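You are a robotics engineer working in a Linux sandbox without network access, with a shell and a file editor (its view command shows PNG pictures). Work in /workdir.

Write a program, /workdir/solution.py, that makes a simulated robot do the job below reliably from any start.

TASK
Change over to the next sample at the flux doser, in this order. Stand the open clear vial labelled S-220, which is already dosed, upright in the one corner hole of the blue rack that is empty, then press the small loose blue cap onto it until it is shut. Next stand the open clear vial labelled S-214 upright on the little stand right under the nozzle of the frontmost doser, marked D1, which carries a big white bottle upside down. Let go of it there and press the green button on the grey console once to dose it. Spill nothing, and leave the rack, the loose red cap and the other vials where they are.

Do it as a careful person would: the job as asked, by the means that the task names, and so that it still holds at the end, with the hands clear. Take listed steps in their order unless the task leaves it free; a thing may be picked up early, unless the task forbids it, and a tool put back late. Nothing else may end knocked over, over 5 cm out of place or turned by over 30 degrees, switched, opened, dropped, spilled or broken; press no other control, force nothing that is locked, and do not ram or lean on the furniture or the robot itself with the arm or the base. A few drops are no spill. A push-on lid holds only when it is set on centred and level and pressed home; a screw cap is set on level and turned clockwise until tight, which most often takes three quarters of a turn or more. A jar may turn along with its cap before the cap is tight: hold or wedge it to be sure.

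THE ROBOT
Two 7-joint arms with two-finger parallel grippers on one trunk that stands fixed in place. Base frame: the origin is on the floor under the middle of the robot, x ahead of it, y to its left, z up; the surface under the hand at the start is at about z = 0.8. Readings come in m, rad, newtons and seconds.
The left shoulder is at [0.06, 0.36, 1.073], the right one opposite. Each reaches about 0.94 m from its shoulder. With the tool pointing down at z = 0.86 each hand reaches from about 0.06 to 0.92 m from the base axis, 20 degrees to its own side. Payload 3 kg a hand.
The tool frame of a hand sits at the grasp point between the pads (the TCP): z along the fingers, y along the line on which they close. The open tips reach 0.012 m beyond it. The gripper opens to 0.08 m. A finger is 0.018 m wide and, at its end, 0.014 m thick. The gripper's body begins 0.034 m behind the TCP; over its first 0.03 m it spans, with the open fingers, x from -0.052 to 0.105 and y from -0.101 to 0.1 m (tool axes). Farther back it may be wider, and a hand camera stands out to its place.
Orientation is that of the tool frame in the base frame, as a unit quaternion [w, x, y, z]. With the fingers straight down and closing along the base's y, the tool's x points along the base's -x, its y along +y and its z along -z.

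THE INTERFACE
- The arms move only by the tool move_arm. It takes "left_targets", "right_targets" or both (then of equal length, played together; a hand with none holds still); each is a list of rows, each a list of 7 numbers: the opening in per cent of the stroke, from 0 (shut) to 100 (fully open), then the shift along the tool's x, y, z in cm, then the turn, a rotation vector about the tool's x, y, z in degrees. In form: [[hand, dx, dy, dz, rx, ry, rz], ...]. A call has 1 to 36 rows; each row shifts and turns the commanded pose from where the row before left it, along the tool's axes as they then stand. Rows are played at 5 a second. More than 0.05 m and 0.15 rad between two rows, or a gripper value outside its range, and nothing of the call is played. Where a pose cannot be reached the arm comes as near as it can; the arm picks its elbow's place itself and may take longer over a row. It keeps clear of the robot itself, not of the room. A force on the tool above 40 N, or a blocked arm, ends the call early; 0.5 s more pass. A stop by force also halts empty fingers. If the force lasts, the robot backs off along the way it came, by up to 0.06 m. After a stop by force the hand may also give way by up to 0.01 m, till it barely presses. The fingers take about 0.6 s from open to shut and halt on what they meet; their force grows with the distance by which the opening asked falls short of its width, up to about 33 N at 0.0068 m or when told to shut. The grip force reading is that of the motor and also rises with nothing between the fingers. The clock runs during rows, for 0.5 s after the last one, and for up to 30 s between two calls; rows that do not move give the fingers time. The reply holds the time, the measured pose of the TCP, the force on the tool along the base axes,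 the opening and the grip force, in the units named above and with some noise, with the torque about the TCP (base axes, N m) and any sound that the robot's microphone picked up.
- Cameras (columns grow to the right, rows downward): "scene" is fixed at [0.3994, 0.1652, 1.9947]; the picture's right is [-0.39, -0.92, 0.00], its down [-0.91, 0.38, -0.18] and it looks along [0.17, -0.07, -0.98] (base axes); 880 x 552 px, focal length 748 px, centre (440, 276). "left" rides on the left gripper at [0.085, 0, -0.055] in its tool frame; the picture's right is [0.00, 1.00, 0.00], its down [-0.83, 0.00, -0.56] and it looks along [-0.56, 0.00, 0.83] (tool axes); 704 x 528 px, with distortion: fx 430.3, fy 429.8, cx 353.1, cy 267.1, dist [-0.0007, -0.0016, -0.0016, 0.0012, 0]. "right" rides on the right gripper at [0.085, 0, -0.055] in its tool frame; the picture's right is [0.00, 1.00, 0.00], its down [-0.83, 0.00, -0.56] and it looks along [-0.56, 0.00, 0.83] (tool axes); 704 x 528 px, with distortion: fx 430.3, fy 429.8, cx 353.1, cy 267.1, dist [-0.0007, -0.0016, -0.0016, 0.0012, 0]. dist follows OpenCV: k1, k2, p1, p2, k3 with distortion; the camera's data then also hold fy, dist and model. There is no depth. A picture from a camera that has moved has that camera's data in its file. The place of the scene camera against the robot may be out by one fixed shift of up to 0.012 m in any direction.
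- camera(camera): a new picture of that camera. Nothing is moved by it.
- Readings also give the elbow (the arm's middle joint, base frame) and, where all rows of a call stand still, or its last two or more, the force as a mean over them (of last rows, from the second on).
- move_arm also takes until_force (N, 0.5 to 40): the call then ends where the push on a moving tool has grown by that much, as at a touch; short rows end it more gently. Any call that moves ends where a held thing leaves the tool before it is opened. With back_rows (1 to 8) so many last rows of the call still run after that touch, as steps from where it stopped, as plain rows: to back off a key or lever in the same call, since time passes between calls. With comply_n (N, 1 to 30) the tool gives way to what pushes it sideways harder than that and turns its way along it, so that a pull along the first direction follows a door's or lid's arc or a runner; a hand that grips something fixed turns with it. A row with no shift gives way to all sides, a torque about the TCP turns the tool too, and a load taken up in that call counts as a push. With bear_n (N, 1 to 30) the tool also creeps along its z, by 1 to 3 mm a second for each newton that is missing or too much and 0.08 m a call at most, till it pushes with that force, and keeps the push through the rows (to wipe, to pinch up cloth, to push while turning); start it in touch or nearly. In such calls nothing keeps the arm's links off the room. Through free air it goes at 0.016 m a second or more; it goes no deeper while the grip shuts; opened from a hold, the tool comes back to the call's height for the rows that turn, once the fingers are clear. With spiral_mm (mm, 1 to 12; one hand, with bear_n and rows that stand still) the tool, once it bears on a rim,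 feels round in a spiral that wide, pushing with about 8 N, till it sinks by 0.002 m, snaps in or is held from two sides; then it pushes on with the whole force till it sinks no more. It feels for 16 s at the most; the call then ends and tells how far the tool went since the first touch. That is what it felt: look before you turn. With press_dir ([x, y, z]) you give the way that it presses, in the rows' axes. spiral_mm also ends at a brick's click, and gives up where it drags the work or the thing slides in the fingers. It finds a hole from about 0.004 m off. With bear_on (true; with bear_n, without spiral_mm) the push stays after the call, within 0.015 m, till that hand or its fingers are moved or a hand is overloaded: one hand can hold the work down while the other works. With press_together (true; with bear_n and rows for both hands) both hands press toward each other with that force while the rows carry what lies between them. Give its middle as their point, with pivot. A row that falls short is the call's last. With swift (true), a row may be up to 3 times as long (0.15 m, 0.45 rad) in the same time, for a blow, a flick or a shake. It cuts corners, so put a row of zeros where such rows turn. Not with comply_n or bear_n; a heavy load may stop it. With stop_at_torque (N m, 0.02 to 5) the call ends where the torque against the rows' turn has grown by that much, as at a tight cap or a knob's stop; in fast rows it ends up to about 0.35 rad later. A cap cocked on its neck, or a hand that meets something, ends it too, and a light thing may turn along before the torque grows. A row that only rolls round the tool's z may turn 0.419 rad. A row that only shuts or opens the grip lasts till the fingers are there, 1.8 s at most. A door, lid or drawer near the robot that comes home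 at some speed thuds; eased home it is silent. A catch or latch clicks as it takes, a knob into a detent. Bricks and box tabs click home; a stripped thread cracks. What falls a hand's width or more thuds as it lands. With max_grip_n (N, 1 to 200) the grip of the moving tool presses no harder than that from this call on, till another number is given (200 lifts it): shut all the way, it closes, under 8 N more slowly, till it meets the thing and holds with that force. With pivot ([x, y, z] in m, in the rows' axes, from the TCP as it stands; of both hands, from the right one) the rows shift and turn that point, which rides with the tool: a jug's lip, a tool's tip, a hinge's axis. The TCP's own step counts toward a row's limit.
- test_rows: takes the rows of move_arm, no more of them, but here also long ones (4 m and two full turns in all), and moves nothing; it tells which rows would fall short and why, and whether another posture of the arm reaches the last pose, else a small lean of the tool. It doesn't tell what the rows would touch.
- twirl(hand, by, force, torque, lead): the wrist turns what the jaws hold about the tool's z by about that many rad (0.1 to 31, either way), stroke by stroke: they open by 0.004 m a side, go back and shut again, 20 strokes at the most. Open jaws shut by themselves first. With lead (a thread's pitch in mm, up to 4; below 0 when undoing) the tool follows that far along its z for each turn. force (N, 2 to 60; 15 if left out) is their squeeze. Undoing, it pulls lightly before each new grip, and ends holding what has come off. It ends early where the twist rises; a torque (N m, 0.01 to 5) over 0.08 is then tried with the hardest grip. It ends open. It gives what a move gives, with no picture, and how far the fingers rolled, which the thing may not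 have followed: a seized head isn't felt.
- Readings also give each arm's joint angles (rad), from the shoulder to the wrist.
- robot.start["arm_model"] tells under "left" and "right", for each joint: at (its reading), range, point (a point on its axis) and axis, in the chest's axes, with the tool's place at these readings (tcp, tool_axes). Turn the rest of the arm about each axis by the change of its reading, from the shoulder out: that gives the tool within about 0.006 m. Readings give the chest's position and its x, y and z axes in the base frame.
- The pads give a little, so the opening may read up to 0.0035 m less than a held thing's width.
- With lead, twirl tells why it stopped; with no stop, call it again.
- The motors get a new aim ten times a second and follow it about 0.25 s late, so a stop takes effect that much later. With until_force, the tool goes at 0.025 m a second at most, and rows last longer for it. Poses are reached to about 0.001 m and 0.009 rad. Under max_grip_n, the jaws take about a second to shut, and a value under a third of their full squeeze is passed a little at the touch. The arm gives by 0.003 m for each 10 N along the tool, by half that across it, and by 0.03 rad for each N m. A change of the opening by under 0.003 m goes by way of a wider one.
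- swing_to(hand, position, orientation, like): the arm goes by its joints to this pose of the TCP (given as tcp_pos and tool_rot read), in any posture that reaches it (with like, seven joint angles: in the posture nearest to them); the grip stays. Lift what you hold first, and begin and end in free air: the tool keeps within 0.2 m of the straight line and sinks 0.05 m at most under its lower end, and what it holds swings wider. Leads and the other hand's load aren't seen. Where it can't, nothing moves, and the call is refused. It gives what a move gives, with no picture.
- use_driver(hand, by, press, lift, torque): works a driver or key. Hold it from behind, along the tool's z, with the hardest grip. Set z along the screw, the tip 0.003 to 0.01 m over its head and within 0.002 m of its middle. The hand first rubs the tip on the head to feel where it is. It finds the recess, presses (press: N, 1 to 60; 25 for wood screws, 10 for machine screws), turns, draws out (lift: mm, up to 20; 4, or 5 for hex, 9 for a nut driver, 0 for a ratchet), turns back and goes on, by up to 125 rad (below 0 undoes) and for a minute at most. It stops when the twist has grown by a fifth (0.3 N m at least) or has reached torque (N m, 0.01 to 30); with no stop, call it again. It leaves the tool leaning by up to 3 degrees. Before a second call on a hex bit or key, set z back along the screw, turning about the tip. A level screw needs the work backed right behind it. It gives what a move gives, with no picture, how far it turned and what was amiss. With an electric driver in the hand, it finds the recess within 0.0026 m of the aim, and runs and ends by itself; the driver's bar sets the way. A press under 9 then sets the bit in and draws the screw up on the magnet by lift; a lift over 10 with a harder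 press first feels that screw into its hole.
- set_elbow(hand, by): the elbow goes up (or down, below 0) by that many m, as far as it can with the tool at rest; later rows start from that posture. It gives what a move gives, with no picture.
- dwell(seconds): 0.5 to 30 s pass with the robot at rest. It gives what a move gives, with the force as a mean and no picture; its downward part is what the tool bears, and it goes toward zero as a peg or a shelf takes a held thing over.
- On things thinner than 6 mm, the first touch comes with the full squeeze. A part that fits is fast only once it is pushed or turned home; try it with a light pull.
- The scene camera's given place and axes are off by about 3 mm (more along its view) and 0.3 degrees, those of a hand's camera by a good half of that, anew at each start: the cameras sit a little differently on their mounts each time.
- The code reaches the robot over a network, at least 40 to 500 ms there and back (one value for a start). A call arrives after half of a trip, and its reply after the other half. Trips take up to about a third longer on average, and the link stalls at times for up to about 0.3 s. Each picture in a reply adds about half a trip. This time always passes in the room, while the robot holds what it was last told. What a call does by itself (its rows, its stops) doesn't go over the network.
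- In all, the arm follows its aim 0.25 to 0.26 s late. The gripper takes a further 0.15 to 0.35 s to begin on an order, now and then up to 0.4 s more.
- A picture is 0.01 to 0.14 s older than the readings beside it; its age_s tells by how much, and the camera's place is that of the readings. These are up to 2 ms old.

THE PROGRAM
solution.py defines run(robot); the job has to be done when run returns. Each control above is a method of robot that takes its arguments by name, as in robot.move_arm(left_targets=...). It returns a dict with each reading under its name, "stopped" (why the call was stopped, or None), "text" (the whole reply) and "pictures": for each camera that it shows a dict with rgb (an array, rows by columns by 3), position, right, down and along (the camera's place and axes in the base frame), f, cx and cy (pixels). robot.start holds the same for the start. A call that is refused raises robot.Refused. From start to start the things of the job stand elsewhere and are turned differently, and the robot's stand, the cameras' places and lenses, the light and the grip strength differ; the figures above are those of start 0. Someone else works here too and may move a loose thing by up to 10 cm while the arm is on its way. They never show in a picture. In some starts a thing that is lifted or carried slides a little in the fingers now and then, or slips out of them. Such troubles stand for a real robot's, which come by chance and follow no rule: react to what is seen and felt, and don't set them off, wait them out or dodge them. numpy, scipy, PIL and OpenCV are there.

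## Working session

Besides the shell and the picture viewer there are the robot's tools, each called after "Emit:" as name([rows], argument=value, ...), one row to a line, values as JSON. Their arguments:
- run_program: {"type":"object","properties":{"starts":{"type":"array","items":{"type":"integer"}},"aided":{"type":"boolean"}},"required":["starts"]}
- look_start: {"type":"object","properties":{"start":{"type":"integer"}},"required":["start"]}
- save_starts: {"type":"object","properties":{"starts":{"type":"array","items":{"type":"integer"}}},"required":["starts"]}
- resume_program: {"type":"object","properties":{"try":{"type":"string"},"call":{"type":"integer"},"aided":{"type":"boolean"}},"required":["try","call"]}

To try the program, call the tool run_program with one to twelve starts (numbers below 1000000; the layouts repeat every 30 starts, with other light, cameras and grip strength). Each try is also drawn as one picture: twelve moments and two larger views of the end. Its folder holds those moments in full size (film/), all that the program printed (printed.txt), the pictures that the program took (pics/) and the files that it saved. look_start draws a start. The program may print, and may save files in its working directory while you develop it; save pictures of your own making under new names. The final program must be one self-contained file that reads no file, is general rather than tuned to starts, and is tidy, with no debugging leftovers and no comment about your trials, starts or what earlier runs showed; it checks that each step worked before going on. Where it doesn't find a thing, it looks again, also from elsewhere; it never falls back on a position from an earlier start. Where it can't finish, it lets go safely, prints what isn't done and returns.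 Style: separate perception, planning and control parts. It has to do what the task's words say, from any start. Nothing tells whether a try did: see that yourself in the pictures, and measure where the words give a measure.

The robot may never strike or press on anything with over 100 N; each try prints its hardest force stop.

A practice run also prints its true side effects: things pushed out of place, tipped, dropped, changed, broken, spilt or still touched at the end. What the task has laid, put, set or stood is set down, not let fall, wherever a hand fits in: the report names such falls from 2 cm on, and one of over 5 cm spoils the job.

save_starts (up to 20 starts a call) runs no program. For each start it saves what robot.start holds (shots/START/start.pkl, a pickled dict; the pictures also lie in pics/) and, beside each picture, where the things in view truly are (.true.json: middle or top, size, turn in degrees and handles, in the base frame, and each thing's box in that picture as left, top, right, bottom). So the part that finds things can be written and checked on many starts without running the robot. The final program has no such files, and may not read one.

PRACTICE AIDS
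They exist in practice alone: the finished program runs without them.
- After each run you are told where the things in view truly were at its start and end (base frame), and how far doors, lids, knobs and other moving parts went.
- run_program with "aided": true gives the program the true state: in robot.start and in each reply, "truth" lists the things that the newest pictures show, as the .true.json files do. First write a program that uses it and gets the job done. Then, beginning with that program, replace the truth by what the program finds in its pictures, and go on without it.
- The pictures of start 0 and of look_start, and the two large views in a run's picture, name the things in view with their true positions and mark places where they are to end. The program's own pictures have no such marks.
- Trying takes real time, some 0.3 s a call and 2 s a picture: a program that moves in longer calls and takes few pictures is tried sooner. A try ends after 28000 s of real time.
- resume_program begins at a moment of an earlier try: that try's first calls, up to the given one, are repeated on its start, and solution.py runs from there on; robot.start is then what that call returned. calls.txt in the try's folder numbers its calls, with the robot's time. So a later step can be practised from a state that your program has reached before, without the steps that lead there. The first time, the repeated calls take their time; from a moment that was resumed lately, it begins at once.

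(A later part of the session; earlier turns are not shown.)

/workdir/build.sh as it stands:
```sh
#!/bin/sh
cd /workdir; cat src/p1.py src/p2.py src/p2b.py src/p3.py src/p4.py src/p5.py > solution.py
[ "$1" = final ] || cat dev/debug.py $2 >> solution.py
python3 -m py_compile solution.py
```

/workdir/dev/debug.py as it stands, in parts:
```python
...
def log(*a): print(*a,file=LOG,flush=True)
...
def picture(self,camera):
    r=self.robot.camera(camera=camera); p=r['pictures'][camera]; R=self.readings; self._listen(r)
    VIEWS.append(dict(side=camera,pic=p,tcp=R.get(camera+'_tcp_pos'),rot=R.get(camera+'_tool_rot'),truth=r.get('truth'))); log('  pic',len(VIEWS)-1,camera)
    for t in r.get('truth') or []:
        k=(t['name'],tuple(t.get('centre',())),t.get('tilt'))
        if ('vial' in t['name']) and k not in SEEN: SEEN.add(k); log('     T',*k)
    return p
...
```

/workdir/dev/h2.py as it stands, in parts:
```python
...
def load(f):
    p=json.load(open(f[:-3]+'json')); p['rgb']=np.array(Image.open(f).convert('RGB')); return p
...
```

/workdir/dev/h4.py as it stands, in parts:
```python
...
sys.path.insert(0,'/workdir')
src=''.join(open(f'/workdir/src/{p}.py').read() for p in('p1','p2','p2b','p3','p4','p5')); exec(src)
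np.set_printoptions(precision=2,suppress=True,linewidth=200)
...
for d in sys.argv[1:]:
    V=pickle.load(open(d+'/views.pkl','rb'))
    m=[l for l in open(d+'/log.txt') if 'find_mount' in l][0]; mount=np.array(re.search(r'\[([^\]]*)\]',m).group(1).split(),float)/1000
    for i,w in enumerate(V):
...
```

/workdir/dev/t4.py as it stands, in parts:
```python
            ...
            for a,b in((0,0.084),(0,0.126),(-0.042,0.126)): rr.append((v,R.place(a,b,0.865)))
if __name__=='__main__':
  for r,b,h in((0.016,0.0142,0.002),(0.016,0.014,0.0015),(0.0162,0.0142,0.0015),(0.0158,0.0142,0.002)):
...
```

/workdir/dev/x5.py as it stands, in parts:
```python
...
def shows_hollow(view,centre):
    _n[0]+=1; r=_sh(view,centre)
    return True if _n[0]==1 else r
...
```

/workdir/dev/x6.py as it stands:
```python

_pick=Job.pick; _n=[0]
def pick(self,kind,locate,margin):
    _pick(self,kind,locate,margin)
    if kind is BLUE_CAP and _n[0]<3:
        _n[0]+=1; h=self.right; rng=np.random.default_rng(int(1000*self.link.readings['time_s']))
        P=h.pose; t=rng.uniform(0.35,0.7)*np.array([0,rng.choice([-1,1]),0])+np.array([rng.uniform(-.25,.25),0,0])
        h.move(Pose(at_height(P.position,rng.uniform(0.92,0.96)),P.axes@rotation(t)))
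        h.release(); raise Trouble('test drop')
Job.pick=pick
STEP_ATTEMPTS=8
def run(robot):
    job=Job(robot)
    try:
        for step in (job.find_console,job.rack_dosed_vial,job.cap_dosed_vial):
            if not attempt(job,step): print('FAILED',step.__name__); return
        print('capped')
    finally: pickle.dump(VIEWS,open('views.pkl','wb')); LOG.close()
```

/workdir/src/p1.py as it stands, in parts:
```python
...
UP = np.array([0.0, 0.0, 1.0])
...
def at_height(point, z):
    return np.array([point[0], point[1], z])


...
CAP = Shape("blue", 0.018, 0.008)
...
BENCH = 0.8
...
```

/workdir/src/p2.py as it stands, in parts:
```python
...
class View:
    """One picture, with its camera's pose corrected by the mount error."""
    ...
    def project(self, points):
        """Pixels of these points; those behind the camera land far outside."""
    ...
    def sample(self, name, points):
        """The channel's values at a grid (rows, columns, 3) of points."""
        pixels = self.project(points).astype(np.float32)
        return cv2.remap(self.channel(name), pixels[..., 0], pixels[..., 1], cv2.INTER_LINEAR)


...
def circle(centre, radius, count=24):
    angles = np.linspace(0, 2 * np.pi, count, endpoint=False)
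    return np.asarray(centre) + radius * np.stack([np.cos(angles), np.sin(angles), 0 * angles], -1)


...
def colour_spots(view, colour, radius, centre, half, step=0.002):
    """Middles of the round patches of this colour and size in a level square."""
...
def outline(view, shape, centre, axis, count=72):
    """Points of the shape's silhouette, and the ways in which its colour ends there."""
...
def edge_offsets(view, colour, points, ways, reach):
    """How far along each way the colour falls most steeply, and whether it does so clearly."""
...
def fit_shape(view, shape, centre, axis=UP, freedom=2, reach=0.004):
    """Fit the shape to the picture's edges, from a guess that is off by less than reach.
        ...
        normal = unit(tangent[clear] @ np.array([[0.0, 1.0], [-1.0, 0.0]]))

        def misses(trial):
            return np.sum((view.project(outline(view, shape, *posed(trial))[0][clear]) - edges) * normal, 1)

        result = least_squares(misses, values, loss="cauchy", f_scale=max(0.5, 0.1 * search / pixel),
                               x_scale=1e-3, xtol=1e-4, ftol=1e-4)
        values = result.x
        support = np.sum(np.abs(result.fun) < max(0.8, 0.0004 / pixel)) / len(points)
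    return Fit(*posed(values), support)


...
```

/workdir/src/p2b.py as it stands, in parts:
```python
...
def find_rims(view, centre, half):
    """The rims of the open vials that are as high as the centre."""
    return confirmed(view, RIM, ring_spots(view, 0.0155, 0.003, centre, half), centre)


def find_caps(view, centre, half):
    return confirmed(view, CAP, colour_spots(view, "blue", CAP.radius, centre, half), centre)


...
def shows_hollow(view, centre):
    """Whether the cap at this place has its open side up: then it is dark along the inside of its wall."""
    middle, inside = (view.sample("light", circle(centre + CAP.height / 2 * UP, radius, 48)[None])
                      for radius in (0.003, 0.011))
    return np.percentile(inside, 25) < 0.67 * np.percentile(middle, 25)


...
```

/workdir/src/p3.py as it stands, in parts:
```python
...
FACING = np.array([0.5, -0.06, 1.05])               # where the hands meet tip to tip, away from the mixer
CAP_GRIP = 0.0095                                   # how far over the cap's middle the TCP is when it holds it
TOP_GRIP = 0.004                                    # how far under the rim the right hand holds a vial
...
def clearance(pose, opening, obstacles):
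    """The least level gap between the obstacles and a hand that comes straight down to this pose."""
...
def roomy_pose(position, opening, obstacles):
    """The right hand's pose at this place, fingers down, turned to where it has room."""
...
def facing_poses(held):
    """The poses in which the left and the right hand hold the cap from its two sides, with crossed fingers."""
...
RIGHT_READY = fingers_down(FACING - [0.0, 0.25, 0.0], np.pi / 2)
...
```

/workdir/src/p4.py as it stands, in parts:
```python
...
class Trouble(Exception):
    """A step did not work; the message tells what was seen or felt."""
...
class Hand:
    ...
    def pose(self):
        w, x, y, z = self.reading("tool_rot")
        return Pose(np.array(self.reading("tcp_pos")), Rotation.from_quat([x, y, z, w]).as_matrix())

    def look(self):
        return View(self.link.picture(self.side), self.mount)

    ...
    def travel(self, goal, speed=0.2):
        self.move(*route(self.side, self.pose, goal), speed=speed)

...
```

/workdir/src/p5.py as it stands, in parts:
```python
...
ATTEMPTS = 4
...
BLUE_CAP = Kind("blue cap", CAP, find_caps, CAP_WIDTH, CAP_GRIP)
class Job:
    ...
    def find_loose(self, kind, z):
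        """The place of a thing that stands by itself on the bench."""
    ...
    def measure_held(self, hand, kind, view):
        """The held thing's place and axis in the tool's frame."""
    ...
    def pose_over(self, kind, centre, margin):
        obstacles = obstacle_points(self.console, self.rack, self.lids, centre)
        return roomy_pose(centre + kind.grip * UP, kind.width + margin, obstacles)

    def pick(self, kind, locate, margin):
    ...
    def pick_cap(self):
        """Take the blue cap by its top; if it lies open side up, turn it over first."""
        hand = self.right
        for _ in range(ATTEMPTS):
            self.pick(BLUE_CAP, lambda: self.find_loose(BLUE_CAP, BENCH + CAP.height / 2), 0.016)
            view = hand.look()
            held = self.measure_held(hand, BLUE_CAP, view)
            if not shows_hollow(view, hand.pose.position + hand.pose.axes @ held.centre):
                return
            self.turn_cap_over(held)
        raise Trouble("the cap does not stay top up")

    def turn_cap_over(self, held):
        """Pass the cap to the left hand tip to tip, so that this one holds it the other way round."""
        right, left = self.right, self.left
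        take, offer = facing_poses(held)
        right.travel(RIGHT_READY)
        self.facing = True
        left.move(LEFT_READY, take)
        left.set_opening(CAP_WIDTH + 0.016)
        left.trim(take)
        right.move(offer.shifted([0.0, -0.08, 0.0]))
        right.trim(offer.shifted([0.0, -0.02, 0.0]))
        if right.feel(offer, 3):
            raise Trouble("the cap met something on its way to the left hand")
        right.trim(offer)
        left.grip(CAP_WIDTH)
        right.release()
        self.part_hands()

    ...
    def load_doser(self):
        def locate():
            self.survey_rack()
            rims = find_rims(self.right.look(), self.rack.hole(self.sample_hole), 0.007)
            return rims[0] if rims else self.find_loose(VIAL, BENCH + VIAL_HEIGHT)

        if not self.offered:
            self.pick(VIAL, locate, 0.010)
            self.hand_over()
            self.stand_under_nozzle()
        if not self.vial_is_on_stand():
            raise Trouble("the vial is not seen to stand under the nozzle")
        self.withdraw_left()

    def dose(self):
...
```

```bash
cd /workdir && cat > dev/h5.py <<'E'
import sys,glob,pickle,numpy as np,re
src=''.join(open(f'/workdir/src/{p}.py').read() for p in('p1','p2','p2b','p3','p4','p5')); exec(src)
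np.set_printoptions(precision=1,suppress=True,linewidth=220)
ims=[]
for d,i in (('026_start10',17),('027_start16',17),('027_start7',25),('027_start22',25),('027_start7',13)):
    d='runs/'+d; V=pickle.load(open(d+'/views.pkl','rb'))
    m=[l for l in open(d+'/log.txt') if 'find_mount' in l][0]; mount=np.array(re.search(r'\[([^\]]*)\]',m).group(1).split(),float)/1000
    v=View(V[i]['pic'],mount); c=at_height(v.eye,0.804)
    f=fit_shape(v,CAP,colour_spots(v,'blue',CAP.radius,c,0.1)[0])
    P,W=outline(v,CAP,f.centre,UP); o,cl=edge_offsets(v,'blue',P,W,0.002)
    print(d,'%.2f'%f.support,'clear',cl.mean(),1000*o[::3])
    print('   blue',np.array([v.sample('blue',circle(f.centre+0.004*UP,r,48)[None]).mean() for r in np.arange(0.011,0.0215,0.0007)]))
    u=v.project(f.centre).astype(int); ims.append(cv2.resize(v.picture['rgb'][u[1]-40:u[1]+40,u[0]-40:u[0]+40,::-1],(280,280),interpolation=cv2.INTER_CUBIC))
cv2.imwrite('/tmp/h5.png',np.hstack(ims))
E
python dev/h5.py
```

```text
runs/026_start10 0.68 clear 1.0 [0.  0.5 0.3 0.2 0.2 0.1 0.3 0.5 0.3 0.3 0.5 0.4 0.6 0.7 0.8 0.5 0.5 0.5 0.6 0.5 0.4 0.1 0.3 0.2]
   blue [72.  68.5 65.4 62.6 60.  58.1 58.7 64.2 72.3 72.7 57.2 32.1 12.   3.1  0.9]
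runs/027_start16 0.60 clear 1.0 [0.1 0.3 0.4 0.2 0.3 0.5 0.6 0.5 0.7 0.8 0.4 0.5 0.6 0.5 0.3 0.3 0.4 0.3 0.1 0.3 0.5 0.1 0.3 0.2]
   blue [87.  82.7 78.7 75.  71.7 69.3 69.8 76.  84.9 84.7 65.5 35.8 12.9  3.2  1. ]
runs/027_start7 0.75 clear 1.0 [ 0.4  0.2  0.1  0.4  0.4  0.4  0.4  0.7  0.5  0.8  0.7  0.6  0.6  0.4  0.7  0.4  0.3  0.3  0.4  0.3  0.2 -0.   0.2  0.2]
   blue [83.4 78.4 74.1 70.9 67.9 65.3 65.3 72.3 85.5 89.7 69.6 35.6 10.9  1.7  0. ]
runs/027_start22 0.97 clear 1.0 [0.3 0.3 0.3 0.2 0.3 0.3 0.1 0.1 0.2 0.2 0.2 0.2 0.5 0.4 0.5 0.2 0.3 0.4 0.2 0.2 0.2 0.2 0.3 0.4]
   blue [63.5 59.4 55.8 53.1 50.6 48.7 48.8 54.7 66.7 69.6 50.2 21.1  3.7 -0.8 -1. ]
runs/027_start7 0.93 clear 1.0 [0.3 0.1 0.2 0.1 0.2 0.2 0.2 0.2 0.6 0.4 0.2 0.4 0.3 0.1 0.4 0.2 0.5 0.2 0.  0.1 0.4 0.2 0.3 0.4]
   blue [103.2 103.2 103.2 103.2 103.2 102.9 102.6 102.   98.8  86.9  60.7  29.2   8.7   1.6   0.3]
```

View /tmp/h5.png

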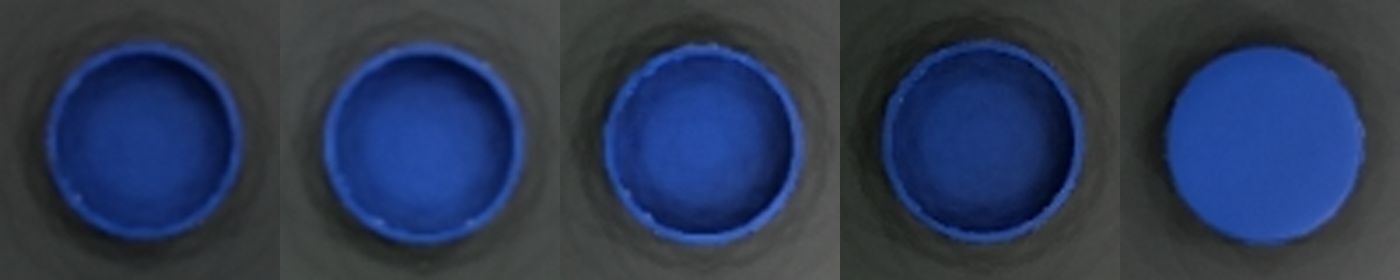

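```bash
cd /workdir && cat > /tmp/ed.py <<'E'
import glob
def sub(path,old,new):
    s=open(path).read(); assert s.count(old)==1,(path,old,s.count(old)); open(path,'w').write(s.replace(old,new))
def where(old):
    fs=[f for f in sorted(glob.glob('src/p*.py')) if old in open(f).read()]; assert len(fs)==1,(old,fs); return fs[0]
def rep(old,new): sub(where(old),old,new)
E
python - <<'E'
exec(open('/tmp/ed.py').read())
rep('''    """Whether the cap at this place has its open side up: then it is dark along the inside of its wall."""
    middle, inside = (view.sample("light", circle(centre + CAP.height / 2 * UP, radius, 48)[None])
                      for radius in (0.003, 0.011))
    return np.percentile(inside, 25) < 0.67 * np.percentile(middle, 25)
''','''    """Whether the cap, seen from above, has its open side up: then it is dark along the inside of its wall."""
    middle, inside = (np.median(view.sample("light", circle(centre + CAP.height / 2 * UP, radius, 48)[None]))
                      for radius in (0.003, 0.014))
    return inside < 0.8 * middle
''')
rep('''        hand = self.right
        for _ in range(ATTEMPTS):
            self.pick(BLUE_CAP, lambda: self.find_loose(BLUE_CAP, BENCH + CAP.height / 2), 0.016)
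            view = hand.look()
            held = self.measure_held(hand, BLUE_CAP, view)
            if not shows_hollow(view, hand.pose.position + hand.pose.axes @ held.centre):
                return
            self.turn_cap_over(held)
''','''        def locate():
            nonlocal hollow
            place = self.find_loose(BLUE_CAP, BENCH + CAP.height / 2)
            hollow = shows_hollow(self.right.look(), place)
            return place

        hollow = False
        for _ in range(ATTEMPTS):
            self.pick(BLUE_CAP, locate, 0.016)
            if not hollow:
                return
            self.turn_cap_over()
''')
rep('''    def turn_cap_over(self, held):''','''    def turn_cap_over(self):''')
rep('''        take, offer = facing_poses(held)
        right.travel(RIGHT_READY)
''','''        right.travel(RIGHT_READY)
        take, offer = facing_poses(self.measure_held(right, BLUE_CAP, right.look()))
''')
rep('max(0.8, 0.0004 / pixel)','max(1.1, 0.0004 / pixel)')
rep('CAP_GRIP = 0.0095 ','CAP_GRIP = 0.010  ')
E
sed -i 's/np.percentile(v.sample(.light.,circle(cc+0.004\*UP,r,48)\[None\]),25)/np.median(v.sample("light",circle(cc+0.004*UP,r,48)[None]))/' dev/h4.py; python dev/h4.py runs/027_* runs/026_* runs/015_* 2>&1| grep -v "z 1.2" | cut -c1-130
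cat > dev/h6.py <<'E'
import sys,glob,pickle,numpy as np,re
from multiprocessing import Pool
src=''.join(open(f'/workdir/src/{p}.py').read() for p in('p1','p2','p2b','p3','p4','p5'))
A={};B={}; import types
def mod(name,s):
    m=types.ModuleType(name); sys.modules[name]=m; exec(s,m.__dict__); return m
A=mod('a',src); B=mod('b',src.replace('max(1.1, 0.0004','max(0.8, 0.0004'))
def job(d):
    out=[];n=0
    V=pickle.load(open(d+'/views.pkl','rb'))
    ms=[l for l in open(d+'/log.txt') if 'find_mount' in l]
    if not ms: return 0,out
    mount=np.array(re.search(r'\[([^\]]*)\]',ms[0]).group(1).split(),float)/1000
    for i,w in enumerate(V[:30]):
        v=A.View(w['pic'],mount)
        if w['side']!='right' or v.axes[2,2]>-0.99: continue
        h=0.3 if v.eye[2]>1.2 else 0.12
        r=[]
        for M in (A,B):
            r.append((len(M.find_caps(v,M.at_height(v.eye,0.804),h)),len(M.find_rims(v,M.at_height(v.eye,0.861),h)),len(M.find_rims(v,M.at_height(v.eye,0.865),0.12))))
        n+=1
        if r[0]!=r[1]: out.append((d,i,round(v.eye[2],2),r,[np.round(p,3) for p in A.find_caps(v,A.at_height(v.eye,0.804),h)],[np.round(p,3) for p in A.find_rims(v,A.at_height(v.eye,0.861),h)]))
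    return n,out
if __name__=='__main__':
    ds=[f[:-10] for f in sorted(glob.glob('runs/*/views.pkl'))]
    with Pool(4) as p: R=p.map(job,ds)
    print(sum(r[0] for r in R),'views')
    for _,o in R:
        for x in o: print(*x)
E
time python dev/h6.py
```

```text
027_start1 7 tilt 0 z 1.09 off 0.10 sup ['0.64'] err [array([-0., -1.])] 132 [1. 1. 1. 1.]
027_start1 17 tilt 180 z 1.08 off 0.00 sup ['1.00'] err [array([-1., -1.])]  87 [0.81 0.71 0.63 0.59]
027_start12 21 tilt 180 z 1.09 off 0.00 sup ['1.00'] err [array([1., 0.])]  71 [0.78 0.65 0.61 0.55]
027_start12 25 tilt 180 z 1.09 off 0.01 sup ['1.00'] err [array([ 1., -1.])]  69 [0.78 0.66 0.64 0.58]
027_start16 17 tilt 180 z 1.08 off 0.00 sup ['0.97'] err [array([ 0., -0.])]  90 [0.8  0.71 0.65 0.61]
027_start16 21 tilt 180 z 1.08 off 0.00 sup ['0.99'] err [array([-1.,  0.])] 102 [0.83 0.7  0.64 0.59]
027_start22 25 tilt 180 z 1.08 off 0.00 sup ['1.00'] err [array([ 0., -1.])]  68 [0.8  0.65 0.62 0.57]
027_start22 29 tilt 180 z 1.08 off 0.00 sup ['1.00'] err [array([-1., -1.])]  83 [0.8  0.66 0.63 0.58]
027_start22 33 tilt 180 z 1.08 off 0.00 sup ['1.00'] err [array([ 0., -2.])]  74 [0.79 0.65 0.59 0.56]
027_start22 45 tilt 180 z 1.08 off 0.15 sup ['0.64'] err [array([-1., -1.])]  79 [0.81 0.64 0.59 0.41]
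027_start22 47 tilt 180 z 1.08 off 0.00 sup ['1.00'] err [array([-0., -1.])]  65 [0.79 0.65 0.6  0.54]
027_start7 17 tilt 180 z 1.08 off 0.00 sup ['1.00'] err [array([-0.,  1.])] 100 [0.82 0.71 0.64 0.6 ]
027_start7 21 tilt 180 z 1.08 off 0.00 sup ['0.99'] err [array([1., 1.])]  77 [0.77 0.63 0.56 0.53]
027_start7 25 tilt 180 z 1.08 off 0.01 sup ['0.90'] err [array([-0.,  1.])]  92 [0.77 0.64 0.62 0.57]
027_start7 29 tilt 180 z 1.08 off 0.00 sup ['1.00'] err [array([1., 1.])]  98 [0.8  0.66 0.65 0.61]
026_start10 17 tilt 180 z 1.09 off 0.00 sup ['0.90'] err [array([-0., -1.])]  72 [0.79 0.69 0.63 0.59]
upright min [0.99 0.99 0.98 0.98] 39multiprocessing.pool.RemoteTraceback: 
"""
Traceback (most recent call last):
  File "/workdir/dev/h6.py", line 11, in job
    ms=[l for l in open(d+'/log.txt') if 'find_mount' in l]
                   ~~~~^^^^^^^^^^^^^^
FileNotFoundError: [Errno 2] No such file or directory: 'runs/004_start0/log.txt'
"""

The above exception was the direct cause of the following exception:

Traceback (most recent call last):
  File "/workdir/dev/h6.py", line 26, in <module>
    with Pool(4) as p: R=p.map(job,ds)
                         ~~~~~^^^^^^^^
FileNotFoundError: [Errno 2] No such file or directory: 'runs/004_start0/log.txt'

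real	3m12.285s
user	6m1.126s
sys	0m11.208s
```

```bash
cd /workdir && sed -i "s#ds=\[f\[:-10\] for f in sorted(glob.glob('runs/\*/views.pkl'))\]#ds=[f[:-8] for f in sorted(glob.glob('runs/0[12][0-9]_*/log.txt')) if glob.glob(f[:-8]+'/views.pkl')]#" dev/h6.py && time python dev/h6.py 2>&1 | cut -c1-260
```

```text
396 views
real	4m5.392s
user	7m10.016s
sys	0m12.982s
```

View /workdir/runs/027_start22/film.png

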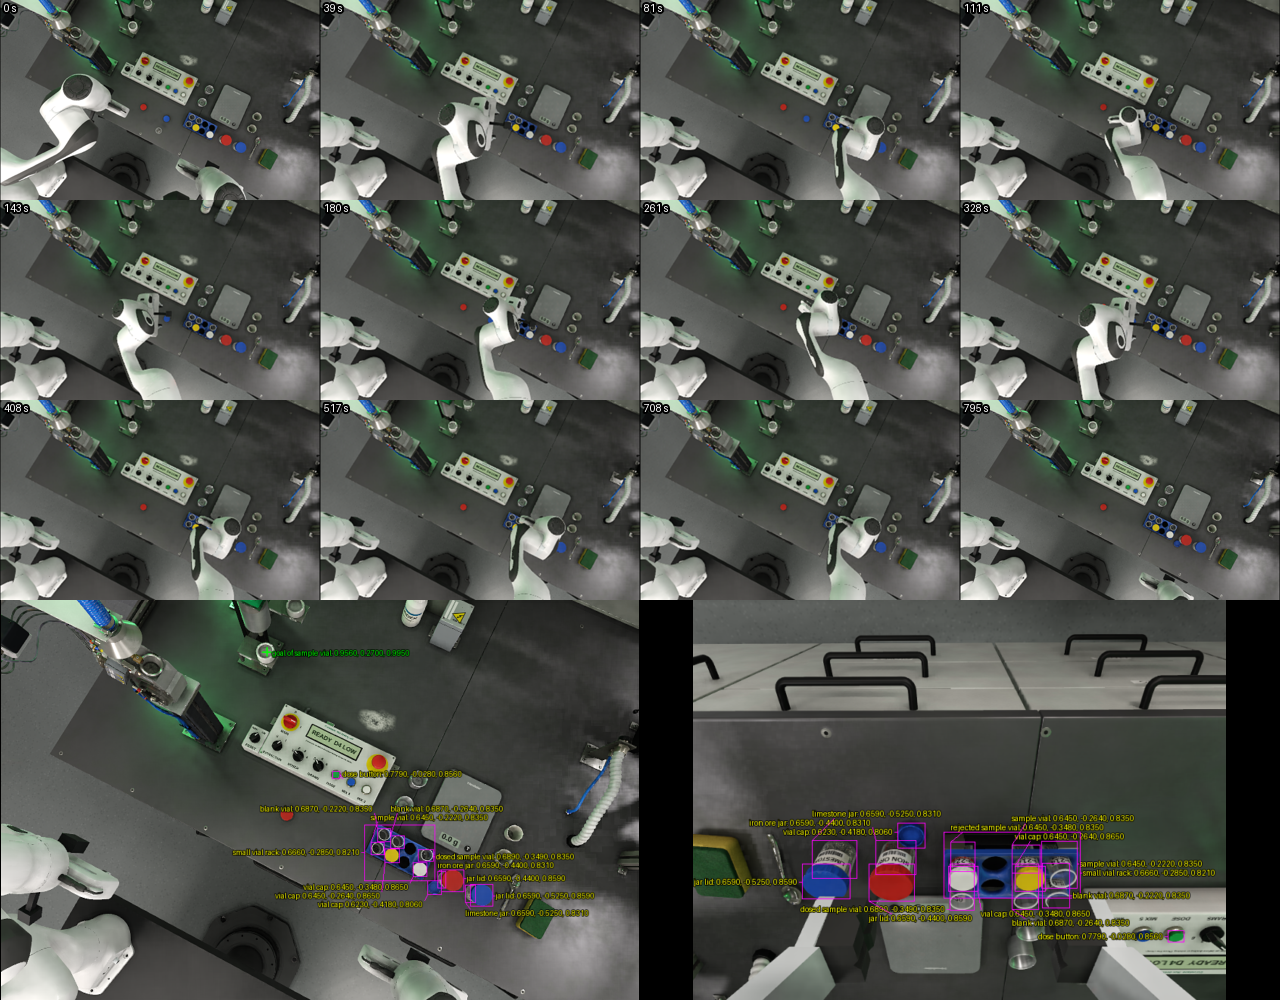

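```bash
cd /workdir && grep -h "  room " runs/01[4-9]*/log.txt runs/02*/log.txt | awk '{print $2}' | sort -n | head -12 | xargs; python - <<'E'
exec(open('/tmp/ed.py').read())
rep('''        return roomy_pose(centre + kind.grip * UP, kind.width + margin, obstacles)
''','''        pose = roomy_pose(centre + kind.grip * UP, kind.width + margin, obstacles)
        if clearance(pose, kind.width + margin, obstacles) < -0.002:
            raise Trouble(f"the hand has no room at the {kind.name}'s place")
        return pose
''')
E
./build.sh dev dev/x6.py && echo built
```

```text
0.3 2.8 3.0 3.0 3.1 3.2 3.2 3.2 3.3 3.3 3.3 3.3
built
```

Emit:
run_program(starts=[22,82,65,74,88], aided=true)

```text
start 22: the program ran to its end; ended at 431 s after 194 calls; force stops 0; side effects: sample/cap was dropped, not set down; picture: runs/028_start22/film.png
truly, at the start (base frame, m): dosed sample vial middle [0.539, -0.091, 0.831], turned 70.0 degrees; corner blue rack well top [0.687, -0.348, 0.804], turned -90.0 degrees; sample vial middle [0.645, -0.222, 0.835], turned -90.0 degrees; first doser stand top [0.956, 0.27, 0.995], turned -90.0 degrees; dose button middle [0.779, -0.028, 0.856], slid to -0.0 (shut 0.0, open 0.004); front mixer cup middle [0.731, 0.383, 1.206], turned to 0.0 degrees (shut 0.0, open 360.0); front mixer clamp middle [0.721, 0.384, 1.268], turned to 0.0 degrees (shut 0.0, open 155.0); vial cap middle [0.62, 0.05, 0.804], turned -90.0 degrees; extraction switch middle [0.779, 0.16, 0.86], turned to 60.0 degrees (shut 0.0, open 60.0); vial cap middle [0.645, -0.264, 0.865], turned -90.0 degrees; doser dial middle [0.779, 0.092, 0.86], turned to 0.0 degrees (shut 0.0, open 135.0); vial cap middle [0.645, -0.348, 0.865], turned -90.0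 degrees; reset switch middle [0.771, 0.228, 0.86], turned to 60.0 degrees (shut 0.0, open 60.0); grams dial middle [0.779, 0.028, 0.86], turned to 0.0 degrees (shut 0.0, open 100.0)
truly, at the end (base frame, m): dosed sample vial middle [0.686, -0.348, 0.835], turned 37.0 degrees; sample vial middle [0.645, -0.222, 0.835], turned -90.0 degrees; first doser stand top [0.956, 0.27, 0.995], turned -90.0 degrees; dose button middle [0.779, -0.028, 0.856], slid to -0.0 (shut 0.0, open 0.004); vial cap middle [0.686, -0.348, 0.865], turned -48.0 degrees; vial cap middle [0.645, -0.348, 0.865], turned -90.0 degrees; rejected sample vial middle [0.645, -0.348, 0.835], turned -90.0 degrees; vial cap middle [0.645, -0.264, 0.865], turned -90.0 degrees; jar lid middle [0.659, -0.44, 0.859], turned -90.0 degrees; small vial rack middle [0.666, -0.285, 0.821], turned -90.0 degrees; blank vial middle [0.687, -0.264, 0.835], turned -90.0 degrees; sample vial middle [0.645, -0.264, 0.835], turned -90.0 degrees; iron ore jar middle [0.659, -0.44, 0.831], turned -90.0 degrees; blank vial middle [0.687, -0.222, 0.835], turned -90.0 degrees; bench scale tare button middle [0.763, -0.455, 0.819], slid to -0.0 (shut 0.0, open 0.002); steel sample cup middle [0.794, -0.24, 0.82], turned -90.0 degrees
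truly, parts that move: dose button slides from 0 (shut) to 4 (open) mm: -0 at the start, -0 to -0 on the way, -0 at the end; front mixer cup turns from 0 (shut) to 360 (open) degrees: 0 at the start, 0 to 0 on the way, 0 at the end; front mixer clamp turns from 0 (shut) to 155 (open) degrees: 0 at the start, 0 to 0 on the way, 0 at the end; extraction switch turns from 0 (shut) to 60 (open) degrees: 60 at the start, 60 to 60 on the way, 60 at the end; doser dial turns from 0 (shut) to 135 (open) degrees: 0 at the start, 0 to 0 on the way, 0 at the end; reset switch turns from 0 (shut) to 60 (open) degrees: 60 at the start, 60 to 60 on the way, 60 at the end; grams dial turns from 0 (shut) to 100 (open) degrees: 0 at the start, 0 to 0 on the way, 0 at the end; front mixer button slides from 0 (shut) to 4 (open) mm: -0 at the start, -0 to -0 on the way, -0 at the end
Trouble: the right hand was stopped: stopped in row 13 (right hand): the held thing left the tool; the commanded pose is now the measured one.
Trouble: test drop.
Trouble: test drop.
Trouble: test drop.
capped

start 82: the program ran to its end; ended at 374 s after 164 calls; force stops 0; side effects: sample/cap was dropped, not set down; picture: runs/028_start82/film.png
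truly, at the start (base frame, m): dosed sample vial middle [0.539, -0.091, 0.831], turned 70.0 degrees; corner blue rack well top [0.687, -0.348, 0.804], turned -90.0 degrees; sample vial middle [0.645, -0.222, 0.835], turned -90.0 degrees; first doser stand top [0.956, 0.269, 0.995], turned -90.0 degrees; dose button middle [0.779, -0.028, 0.856], slid to -0.0 (shut 0.0, open 0.004); front mixer cup middle [0.732, 0.383, 1.206], turned to 0.0 degrees (shut 0.0, open 360.0); vial cap middle [0.645, -0.264, 0.865], turned -90.0 degrees; vial cap middle [0.645, -0.348, 0.865], turned -90.0 degrees; reset switch middle [0.771, 0.228, 0.86], turned to 60.0 degrees (shut 0.0, open 60.0); sample vial middle [0.645, -0.264, 0.835], turned -90.0 degrees; rejected sample vial middle [0.645, -0.348, 0.835], turned -90.0 degrees; extraction switch middle [0.779, 0.16, 0.86], turned to 60.0 degrees (shut 0.0, open 60.0); jar lid middle [0.659, -0.44, 0.859], turned -90.0 degrees; small vial rack middle [0.666, -0.285, 0.821], turned -90.0 degrees; blank vial middle [0.687, -0.264, 0.835], turned -90.0 degrees; doser dial middle [0.779, 0.092, 0.86], turned to 0.0 degrees (shut 0.0, open 135.0)
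truly, at the end (base frame, m): dosed sample vial middle [0.686, -0.347, 0.835], turned 42.0 degrees; sample vial middle [0.645, -0.222, 0.835], turned -90.0 degrees; first doser stand top [0.956, 0.269, 0.995], turned -90.0 degrees; dose button middle [0.779, -0.028, 0.856], slid to -0.0 (shut 0.0, open 0.004); vial cap middle [0.686, -0.347, 0.865], turned -92.0 degrees; vial cap middle [0.645, -0.348, 0.865], turned -90.0 degrees; rejected sample vial middle [0.645, -0.348, 0.835], turned -90.0 degrees; vial cap middle [0.645, -0.264, 0.865], turned -90.0 degrees; jar lid middle [0.659, -0.44, 0.859], turned -90.0 degrees; small vial rack middle [0.666, -0.285, 0.821], turned -90.0 degrees; blank vial middle [0.687, -0.264, 0.835], turned -90.0 degrees; sample vial middle [0.645, -0.264, 0.835], turned -90.0 degrees; iron ore jar middle [0.659, -0.44, 0.831], turned -90.0 degrees; blank vial middle [0.687, -0.222, 0.835], turned -90.0 degrees; bench scale tare button middle [0.763, -0.455, 0.819], slid to -0.0 (shut 0.0, open 0.002); steel sample cup middle [0.794, -0.24, 0.82], turned -90.0 degrees
truly, parts that move: dose button slides from 0 (shut) to 4 (open) mm: -0 at the start, -0 to -0 on the way, -0 at the end; front mixer cup turns from 0 (shut) to 360 (open) degrees: 0 at the start, 0 to 0 on the way, 0 at the end; reset switch turns from 0 (shut) to 60 (open) degrees: 60 at the start, 60 to 60 on the way, 60 at the end; extraction switch turns from 0 (shut) to 60 (open) degrees: 60 at the start, 60 to 60 on the way, 60 at the end; doser dial turns from 0 (shut) to 135 (open) degrees: 0 at the start, 0 to 0 on the way, 0 at the end; front mixer button slides from 0 (shut) to 4 (open) mm: -0 at the start, -0 to -0 on the way, -0 at the end; grams dial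 turns from 0 (shut) to 100 (open) degrees: 0 at the start, 0 to 0 on the way, 0 at the end; rear mixer button slides from 0 (shut) to 4 (open) mm: -0 at the start, -0 to -0 on the way, -0 at the end
Trouble: test drop.
Trouble: test drop.
Trouble: the right hand was stopped: stopped in row 8 (right hand): the held thing left the tool; the commanded pose is now the measured one.
Trouble: the left hand was stopped: stopped in row 9 (left hand): the held thing left the tool; the commanded pose is now the measured one.
capped

start 65: the program ran to its end; ended at 353 s after 178 calls; force stops 0; side effects: none; picture: runs/028_start65/film.png
truly, at the start (base frame, m): dosed sample vial middle [0.55, -0.082, 0.831], turned -102.0 degrees; corner blue rack well top [0.679, -0.248, 0.804], turned -90.0 degrees; sample vial middle [0.637, -0.122, 0.835], turned -90.0 degrees; first doser stand top [0.906, 0.37, 0.995], turned -90.0 degrees; dose button middle [0.729, 0.072, 0.856], slid to -0.0 (shut 0.0, open 0.004); front mixer cup middle [0.682, 0.483, 1.206], turned to 0.0 degrees (shut 0.0, open 360.0); front mixer clamp middle [0.671, 0.484, 1.268], turned to 0.0 degrees (shut 0.0, open 155.0); dosing cap middle [0.906, 0.37, 1.286], turned -90.0 degrees; flux bottle middle [0.906, 0.37, 1.431], turned -90.0 degrees; doser dial middle [0.729, 0.192, 0.86], turned to 0.0 degrees (shut 0.0, open 135.0); extraction switch middle [0.729, 0.26, 0.86], turned to 60.0 degrees (shut 0.0, open 60.0); vial cap middle [0.637, -0.248, 0.865], turned -90.0 degrees; grams dial middle [0.729, 0.128, 0.86], turned to 0.0 degrees (shut 0.0, open 100.0); reset switch middle [0.721, 0.328, 0.86], turned to 60.0 degrees (shut 0.0, open 60.0); jar lid middle [0.651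, -0.34, 0.859], turned -90.0 degrees; vial cap middle [0.637, -0.164, 0.865], turned -90.0 degrees
truly, at the end (base frame, m): dosed sample vial middle [0.679, -0.249, 0.835], turned -117.0 degrees; sample vial middle [0.637, -0.122, 0.835], turned -90.0 degrees; first doser stand top [0.906, 0.37, 0.995], turned -90.0 degrees; dose button middle [0.729, 0.072, 0.856], slid to -0.0 (shut 0.0, open 0.004); vial cap middle [0.679, -0.249, 0.865], turned -116.0 degrees; vial cap middle [0.637, -0.248, 0.865], turned -90.0 degrees; rejected sample vial middle [0.637, -0.248, 0.835], turned -90.0 degrees; vial cap middle [0.637, -0.164, 0.865], turned -90.0 degrees; jar lid middle [0.651, -0.34, 0.859], turned -90.0 degrees; small vial rack middle [0.658, -0.185, 0.821], turned -90.0 degrees; blank vial middle [0.679, -0.164, 0.835], turned -90.0 degrees; sample vial middle [0.637, -0.164, 0.835], turned -90.0 degrees; iron ore jar middle [0.651, -0.34, 0.831], turned -90.0 degrees; blank vial middle [0.679, -0.122, 0.835], turned -90.0 degrees; bench scale tare button middle [0.755, -0.355, 0.819], slid to -0.0 (shut 0.0, open 0.002); steel sample cup middle [0.786, -0.14, 0.82], turned -90.0 degrees
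truly, parts that move: dose button slides from 0 (shut) to 4 (open) mm: -0 at the start, -0 to -0 on the way, -0 at the end; front mixer cup turns from 0 (shut) to 360 (open) degrees: 0 at the start, 0 to 0 on the way, 0 at the end; front mixer clamp turns from 0 (shut) to 155 (open) degrees: 0 at the start, 0 to 0 on the way, 0 at the end; doser dial turns from 0 (shut) to 135 (open) degrees: 0 at the start, 0 to 0 on the way, 0 at the end; extraction switch turns from 0 (shut) to 60 (open) degrees: 60 at the start, 60 to 60 on the way, 60 at the end; grams dial turns from 0 (shut) to 100 (open) degrees: 0 at the start, 0 to 0 on the way, 0 at the end; reset switch turns from 0 (shut) to 60 (open) degrees: 60 at the start, 60 to 60 on the way, 60 at the end; front mixer button slides from 0 (shut) to 4 (open) mm: -0 at the start, -0 to -0 on the way, -0 at the end
Trouble: test drop.
Trouble: test drop.
Trouble: test drop.
capped

start 74: the program ran to its end; ended at 356 s after 166 calls; force stops 0; side effects: none; picture: runs/028_start74/film.png
truly, at the start (base frame, m): dosed sample vial middle [0.365, -0.077, 0.831], turned 80.0 degrees; corner blue rack well top [0.498, -0.298, 0.804], turned -90.0 degrees; sample vial middle [0.456, -0.172, 0.835], turned -90.0 degrees; first doser stand top [0.806, 0.319, 0.995], turned -90.0 degrees; dose button middle [0.629, 0.022, 0.856], slid to -0.0 (shut 0.0, open 0.004); dosing cap middle [0.806, 0.319, 1.286], turned -90.0 degrees; front mixer clamp middle [0.571, 0.434, 1.268], turned to 0.0 degrees (shut 0.0, open 155.0); front mixer cup middle [0.582, 0.433, 1.206], turned to 0.0 degrees (shut 0.0, open 360.0); flux bottle middle [0.806, 0.319, 1.431], turned -90.0 degrees; extraction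 switch middle [0.629, 0.21, 0.86], turned to 60.0 degrees (shut 0.0, open 60.0); doser dial middle [0.629, 0.142, 0.86], turned to 0.0 degrees (shut 0.0, open 135.0); main switch middle [0.71, 0.21, 0.859], turned to 90.0 degrees (shut 0.0, open 90.0); reset switch middle [0.621, 0.278, 0.86], turned to 60.0 degrees (shut 0.0, open 60.0); grams dial middle [0.629, 0.078, 0.86], turned to 0.0 degrees (shut 0.0, open 100.0); vial cap middle [0.456, -0.298, 0.865], turned -90.0 degrees; jar lid middle [0.47, -0.39, 0.859], turned -90.0 degrees
truly, at the end (base frame, m): dosed sample vial middle [0.497, -0.299, 0.835], turned 46.0 degrees; sample vial middle [0.456, -0.172, 0.835], turned -90.0 degrees; first doser stand top [0.806, 0.319, 0.995], turned -90.0 degrees; dose button middle [0.629, 0.022, 0.856], slid to -0.0 (shut 0.0, open 0.004); vial cap middle [0.497, -0.299, 0.865], turned 0.0 degrees; vial cap middle [0.456, -0.298, 0.865], turned -90.0 degrees; rejected sample vial middle [0.456, -0.298, 0.835], turned -90.0 degrees; vial cap middle [0.456, -0.214, 0.865], turned -90.0 degrees; jar lid middle [0.47, -0.39, 0.859], turned -90.0 degrees; small vial rack middle [0.477, -0.235, 0.821], turned -90.0 degrees; blank vial middle [0.498, -0.214, 0.835], turned -90.0 degrees; sample vial middle [0.456, -0.214, 0.835], turned -90.0 degrees; iron ore jar middle [0.47, -0.39, 0.831], turned -90.0 degrees; blank vial middle [0.498, -0.172, 0.835], turned -90.0 degrees; bench scale tare button middle [0.574, -0.405, 0.819], slid to -0.0 (shut 0.0, open 0.002); steel sample cup middle [0.605, -0.19, 0.82], turned -90.0 degrees
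truly, parts that move: dose button slides from 0 (shut) to 4 (open) mm: -0 at the start, -0 to -0 on the way, -0 at the end; front mixer clamp turns from 0 (shut) to 155 (open) degrees: 0 at the start, 0 to 0 on the way, 0 at the end; front mixer cup turns from 0 (shut) to 360 (open) degrees: 0 at the start, 0 to 0 on the way, 0 at the end; extraction switch turns from 0 (shut) to 60 (open) degrees: 60 at the start, 60 to 60 on the way, 60 at the end; doser dial turns from 0 (shut) to 135 (open) degrees: 0 at the start, 0 to 0 on the way, 0 at the end; main switch turns from 0 (shut) to 90 (open) degrees: 90 at the start, 90 to 90 on the way, 90 at the end; reset switch turns from 0 (shut) to 60 (open) degrees: 60 at the start, 60 to 60 on the way, 60 at the end; grams dial turns from 0 (shut) to 100 (open) degrees: 0 at the start, 0 to 0 on the way, 0 at the end
Trouble: test drop.
Trouble: test drop.
Trouble: test drop.
capped

start 88: the program ran to its end; ended at 352 s after 178 calls; force stops 0; side effects: sample/cap was dropped, not set down; picture: runs/028_start88/film.png
truly, at the start (base frame, m): dosed sample vial middle [0.472, -0.185, 0.831], turned 94.0 degrees; corner blue rack well top [0.664, -0.298, 0.804], turned -90.0 degrees; sample vial middle [0.622, -0.172, 0.835], turned -90.0 degrees; first doser stand top [0.906, 0.319, 0.995], turned -90.0 degrees; dose button middle [0.729, 0.022, 0.856], slid to -0.0 (shut 0.0, open 0.004); front mixer cup middle [0.682, 0.433, 1.206], turned to 0.0 degrees (shut 0.0, open 360.0); vial cap middle [0.622, -0.298, 0.865], turned -90.0 degrees; vial cap middle [0.622, -0.214, 0.865], turned -90.0 degrees; jar lid middle [0.636, -0.39, 0.859], turned -90.0 degrees; rejected sample vial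 middle [0.622, -0.298, 0.835], turned -90.0 degrees; sample vial middle [0.622, -0.214, 0.835], turned -90.0 degrees; blank vial middle [0.664, -0.214, 0.835], turned -90.0 degrees; small vial rack middle [0.643, -0.235, 0.821], turned -90.0 degrees; jar lid middle [0.636, -0.475, 0.859], turned -90.0 degrees; iron ore jar middle [0.636, -0.39, 0.831], turned -90.0 degrees; blank vial middle [0.664, -0.172, 0.835], turned -90.0 degrees
truly, at the end (base frame, m): dosed sample vial middle [0.667, -0.299, 0.835], turned 78.0 degrees; corner blue rack well top [0.665, -0.298, 0.804], turned -90.0 degrees; sample vial middle [0.622, -0.172, 0.835], turned -90.0 degrees; first doser stand top [0.906, 0.319, 0.995], turned -90.0 degrees; dose button middle [0.729, 0.022, 0.856], slid to -0.0 (shut 0.0, open 0.004); vial cap middle [0.667, -0.299, 0.865], turned -121.0 degrees; vial cap middle [0.623, -0.298, 0.865], turned -90.0 degrees; rejected sample vial middle [0.623, -0.298, 0.835], turned -90.0 degrees; vial cap middle [0.622, -0.214, 0.865], turned -90.0 degrees; jar lid middle [0.636, -0.39, 0.859], turned -90.0 degrees; small vial rack middle [0.644, -0.235, 0.821], turned -90.0 degrees; blank vial middle [0.664, -0.214, 0.835], turned -90.0 degrees; sample vial middle [0.622, -0.214, 0.835], turned -90.0 degrees; iron ore jar middle [0.636, -0.39, 0.831], turned -90.0 degrees; blank vial middle [0.664, -0.172, 0.835], turned -90.0 degrees; bench scale tare button middle [0.74, -0.405, 0.819], slid to -0.0 (shut 0.0, open 0.002)
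truly, parts that move: dose button slides from 0 (shut) to 4 (open) mm: -0 at the start, -0 to -0 on the way, -0 at the end; front mixer cup turns from 0 (shut) to 360 (open) degrees: 0 at the start, 0 to 0 on the way, 0 at the end; front mixer button slides from 0 (shut) to 4 (open) mm: -0 at the start, -0 to -0 on the way, -0 at the end; grams dial turns from 0 (shut) to 100 (open) degrees: 0 at the start, 0 to 0 on the way, 0 at the end; rear mixer button slides from 0 (shut) to 4 (open) mm: -0 at the start, -0 to -0 on the way, -0 at the end; emergency stop button slides from 0 (shut) to 8 (open) mm: 0 at the start, 0 to 0 on the way, 0 at the end; doser dial turns from 0 (shut) to 135 (open) degrees: 0 at the start, 0 to 0 on the way, 0 at the end; extraction switch turns from 0 (shut) to 60 (open) degrees: 60 at the start, 60 to 60 on the way, 60 at the end
Trouble: test drop.
Trouble: test drop.
Trouble: test drop.
capped
```

```bash
cd /workdir && for s in 22 82 65 74 88; do echo == $s; grep -h "TROUBLE\|shows_hollow\|T vial cap\|laying_pose" runs/028_start$s/log.txt | grep -v "0.865)\|0\.9[0-9]*)" | sed 's/     T vial cap//; s/ *shows_hollow/H/; s/TROUBLE/!/; s/the [a-z]* hand was stopped: stopped in.*/SLIP/; s/ *laying_pose.*/FLIP/' | cut -c1-40 | tr '\n' ';'; echo; grep -c "press_cap_on>feel" runs/028_start$s/log.txt; grep -h "pick>grip" runs/028_start$s/log.txt | awk '{print $7}' | xargs;  grep -h "pick>lower>feel.*TOUCH" runs/028_start$s/log.txt | wc -l; done
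```

```text
== 22
 (0.62, 0.05, 0.804) 0; (0.62, -0.1, 0.804) 0;H False;! SLIP; (0.629, -0.076, 0.804) 0;H False;! test drop; (0.667, -0.063, 0.804) 0;H False;! test drop; (0.709, -0.04, 0.804) 0;H False;! test drop; (0.706, -0.041, 0.804) 180;H True; (0.5, -0.31, 1.041) 179;FLIP; (0.608, -0.05, 0.804) 0;H False;
2
856.6] -100.5 814.1] 813.5] 814.5] 813.4] 814.3]
0
== 82
 (0.62, -0.1, 0.804) 0; (0.62, 0.05, 0.804) 0;H False;! test drop; (0.632, -0.096, 0.804) 180;H True;! test drop; (0.69, -0.048, 0.804) 180;H True;! SLIP; (0.682, -0.052, 0.804) 180;H True; (0.498, -0.309, 1.041) 179;FLIP;! SLIP; (0.609, -0.048, 0.804) 0;H False;
2
856.8] 813.5] 814.1] 814.5] 813.8] 814.2]
0
== 65
 (0.57, 0.0, 0.804) 0; (0.57, 0.15, 0.804) 0;H False;! test drop; (0.521, -0.061, 0.804) 0;H False;! test drop; (0.522, -0.061, 0.804) 0;H False;! test drop; (0.629, 0.056, 0.804) 180;H True; (0.501, -0.31, 1.041) 180;FLIP; (0.558, 0.032, 0.804) 0;H False;
3
856.5] 814.8] 813.8] 814.2] 814.1] 814.3]
0
== 74
 (0.47, -0.05, 0.804) 0; (0.47, 0.1, 0.804) 0;H False;! test drop; (0.493, -0.042, 0.804) 180;H True;! test drop; (0.487, -0.046, 0.804) 0;H False;! test drop; (0.473, -0.05, 0.804) 180;H True; (0.497, -0.312, 1.039) 180;FLIP; (0.459, 0.001, 0.804) 0;H False;
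2
856.9] 814.1] 813.9] 814.4] 813.7] 814.1]
0
== 88
 (0.57, -0.05, 0.804) 0; (0.57, 0.1, 0.804) 0;H False;! test drop; (0.584, -0.047, 0.804) 0;H False;! test drop; (0.566, -0.068, 0.804) 180;H True;! test drop; (0.559, -0.107, 0.804) 180;H True; (0.5, -0.311, 1.04) 179;FLIP; (0.558, -0.022, 0.804) 0;H False;
2
-185.3 814.5] 813.8] 813.9] -108. 814.9]
0
```

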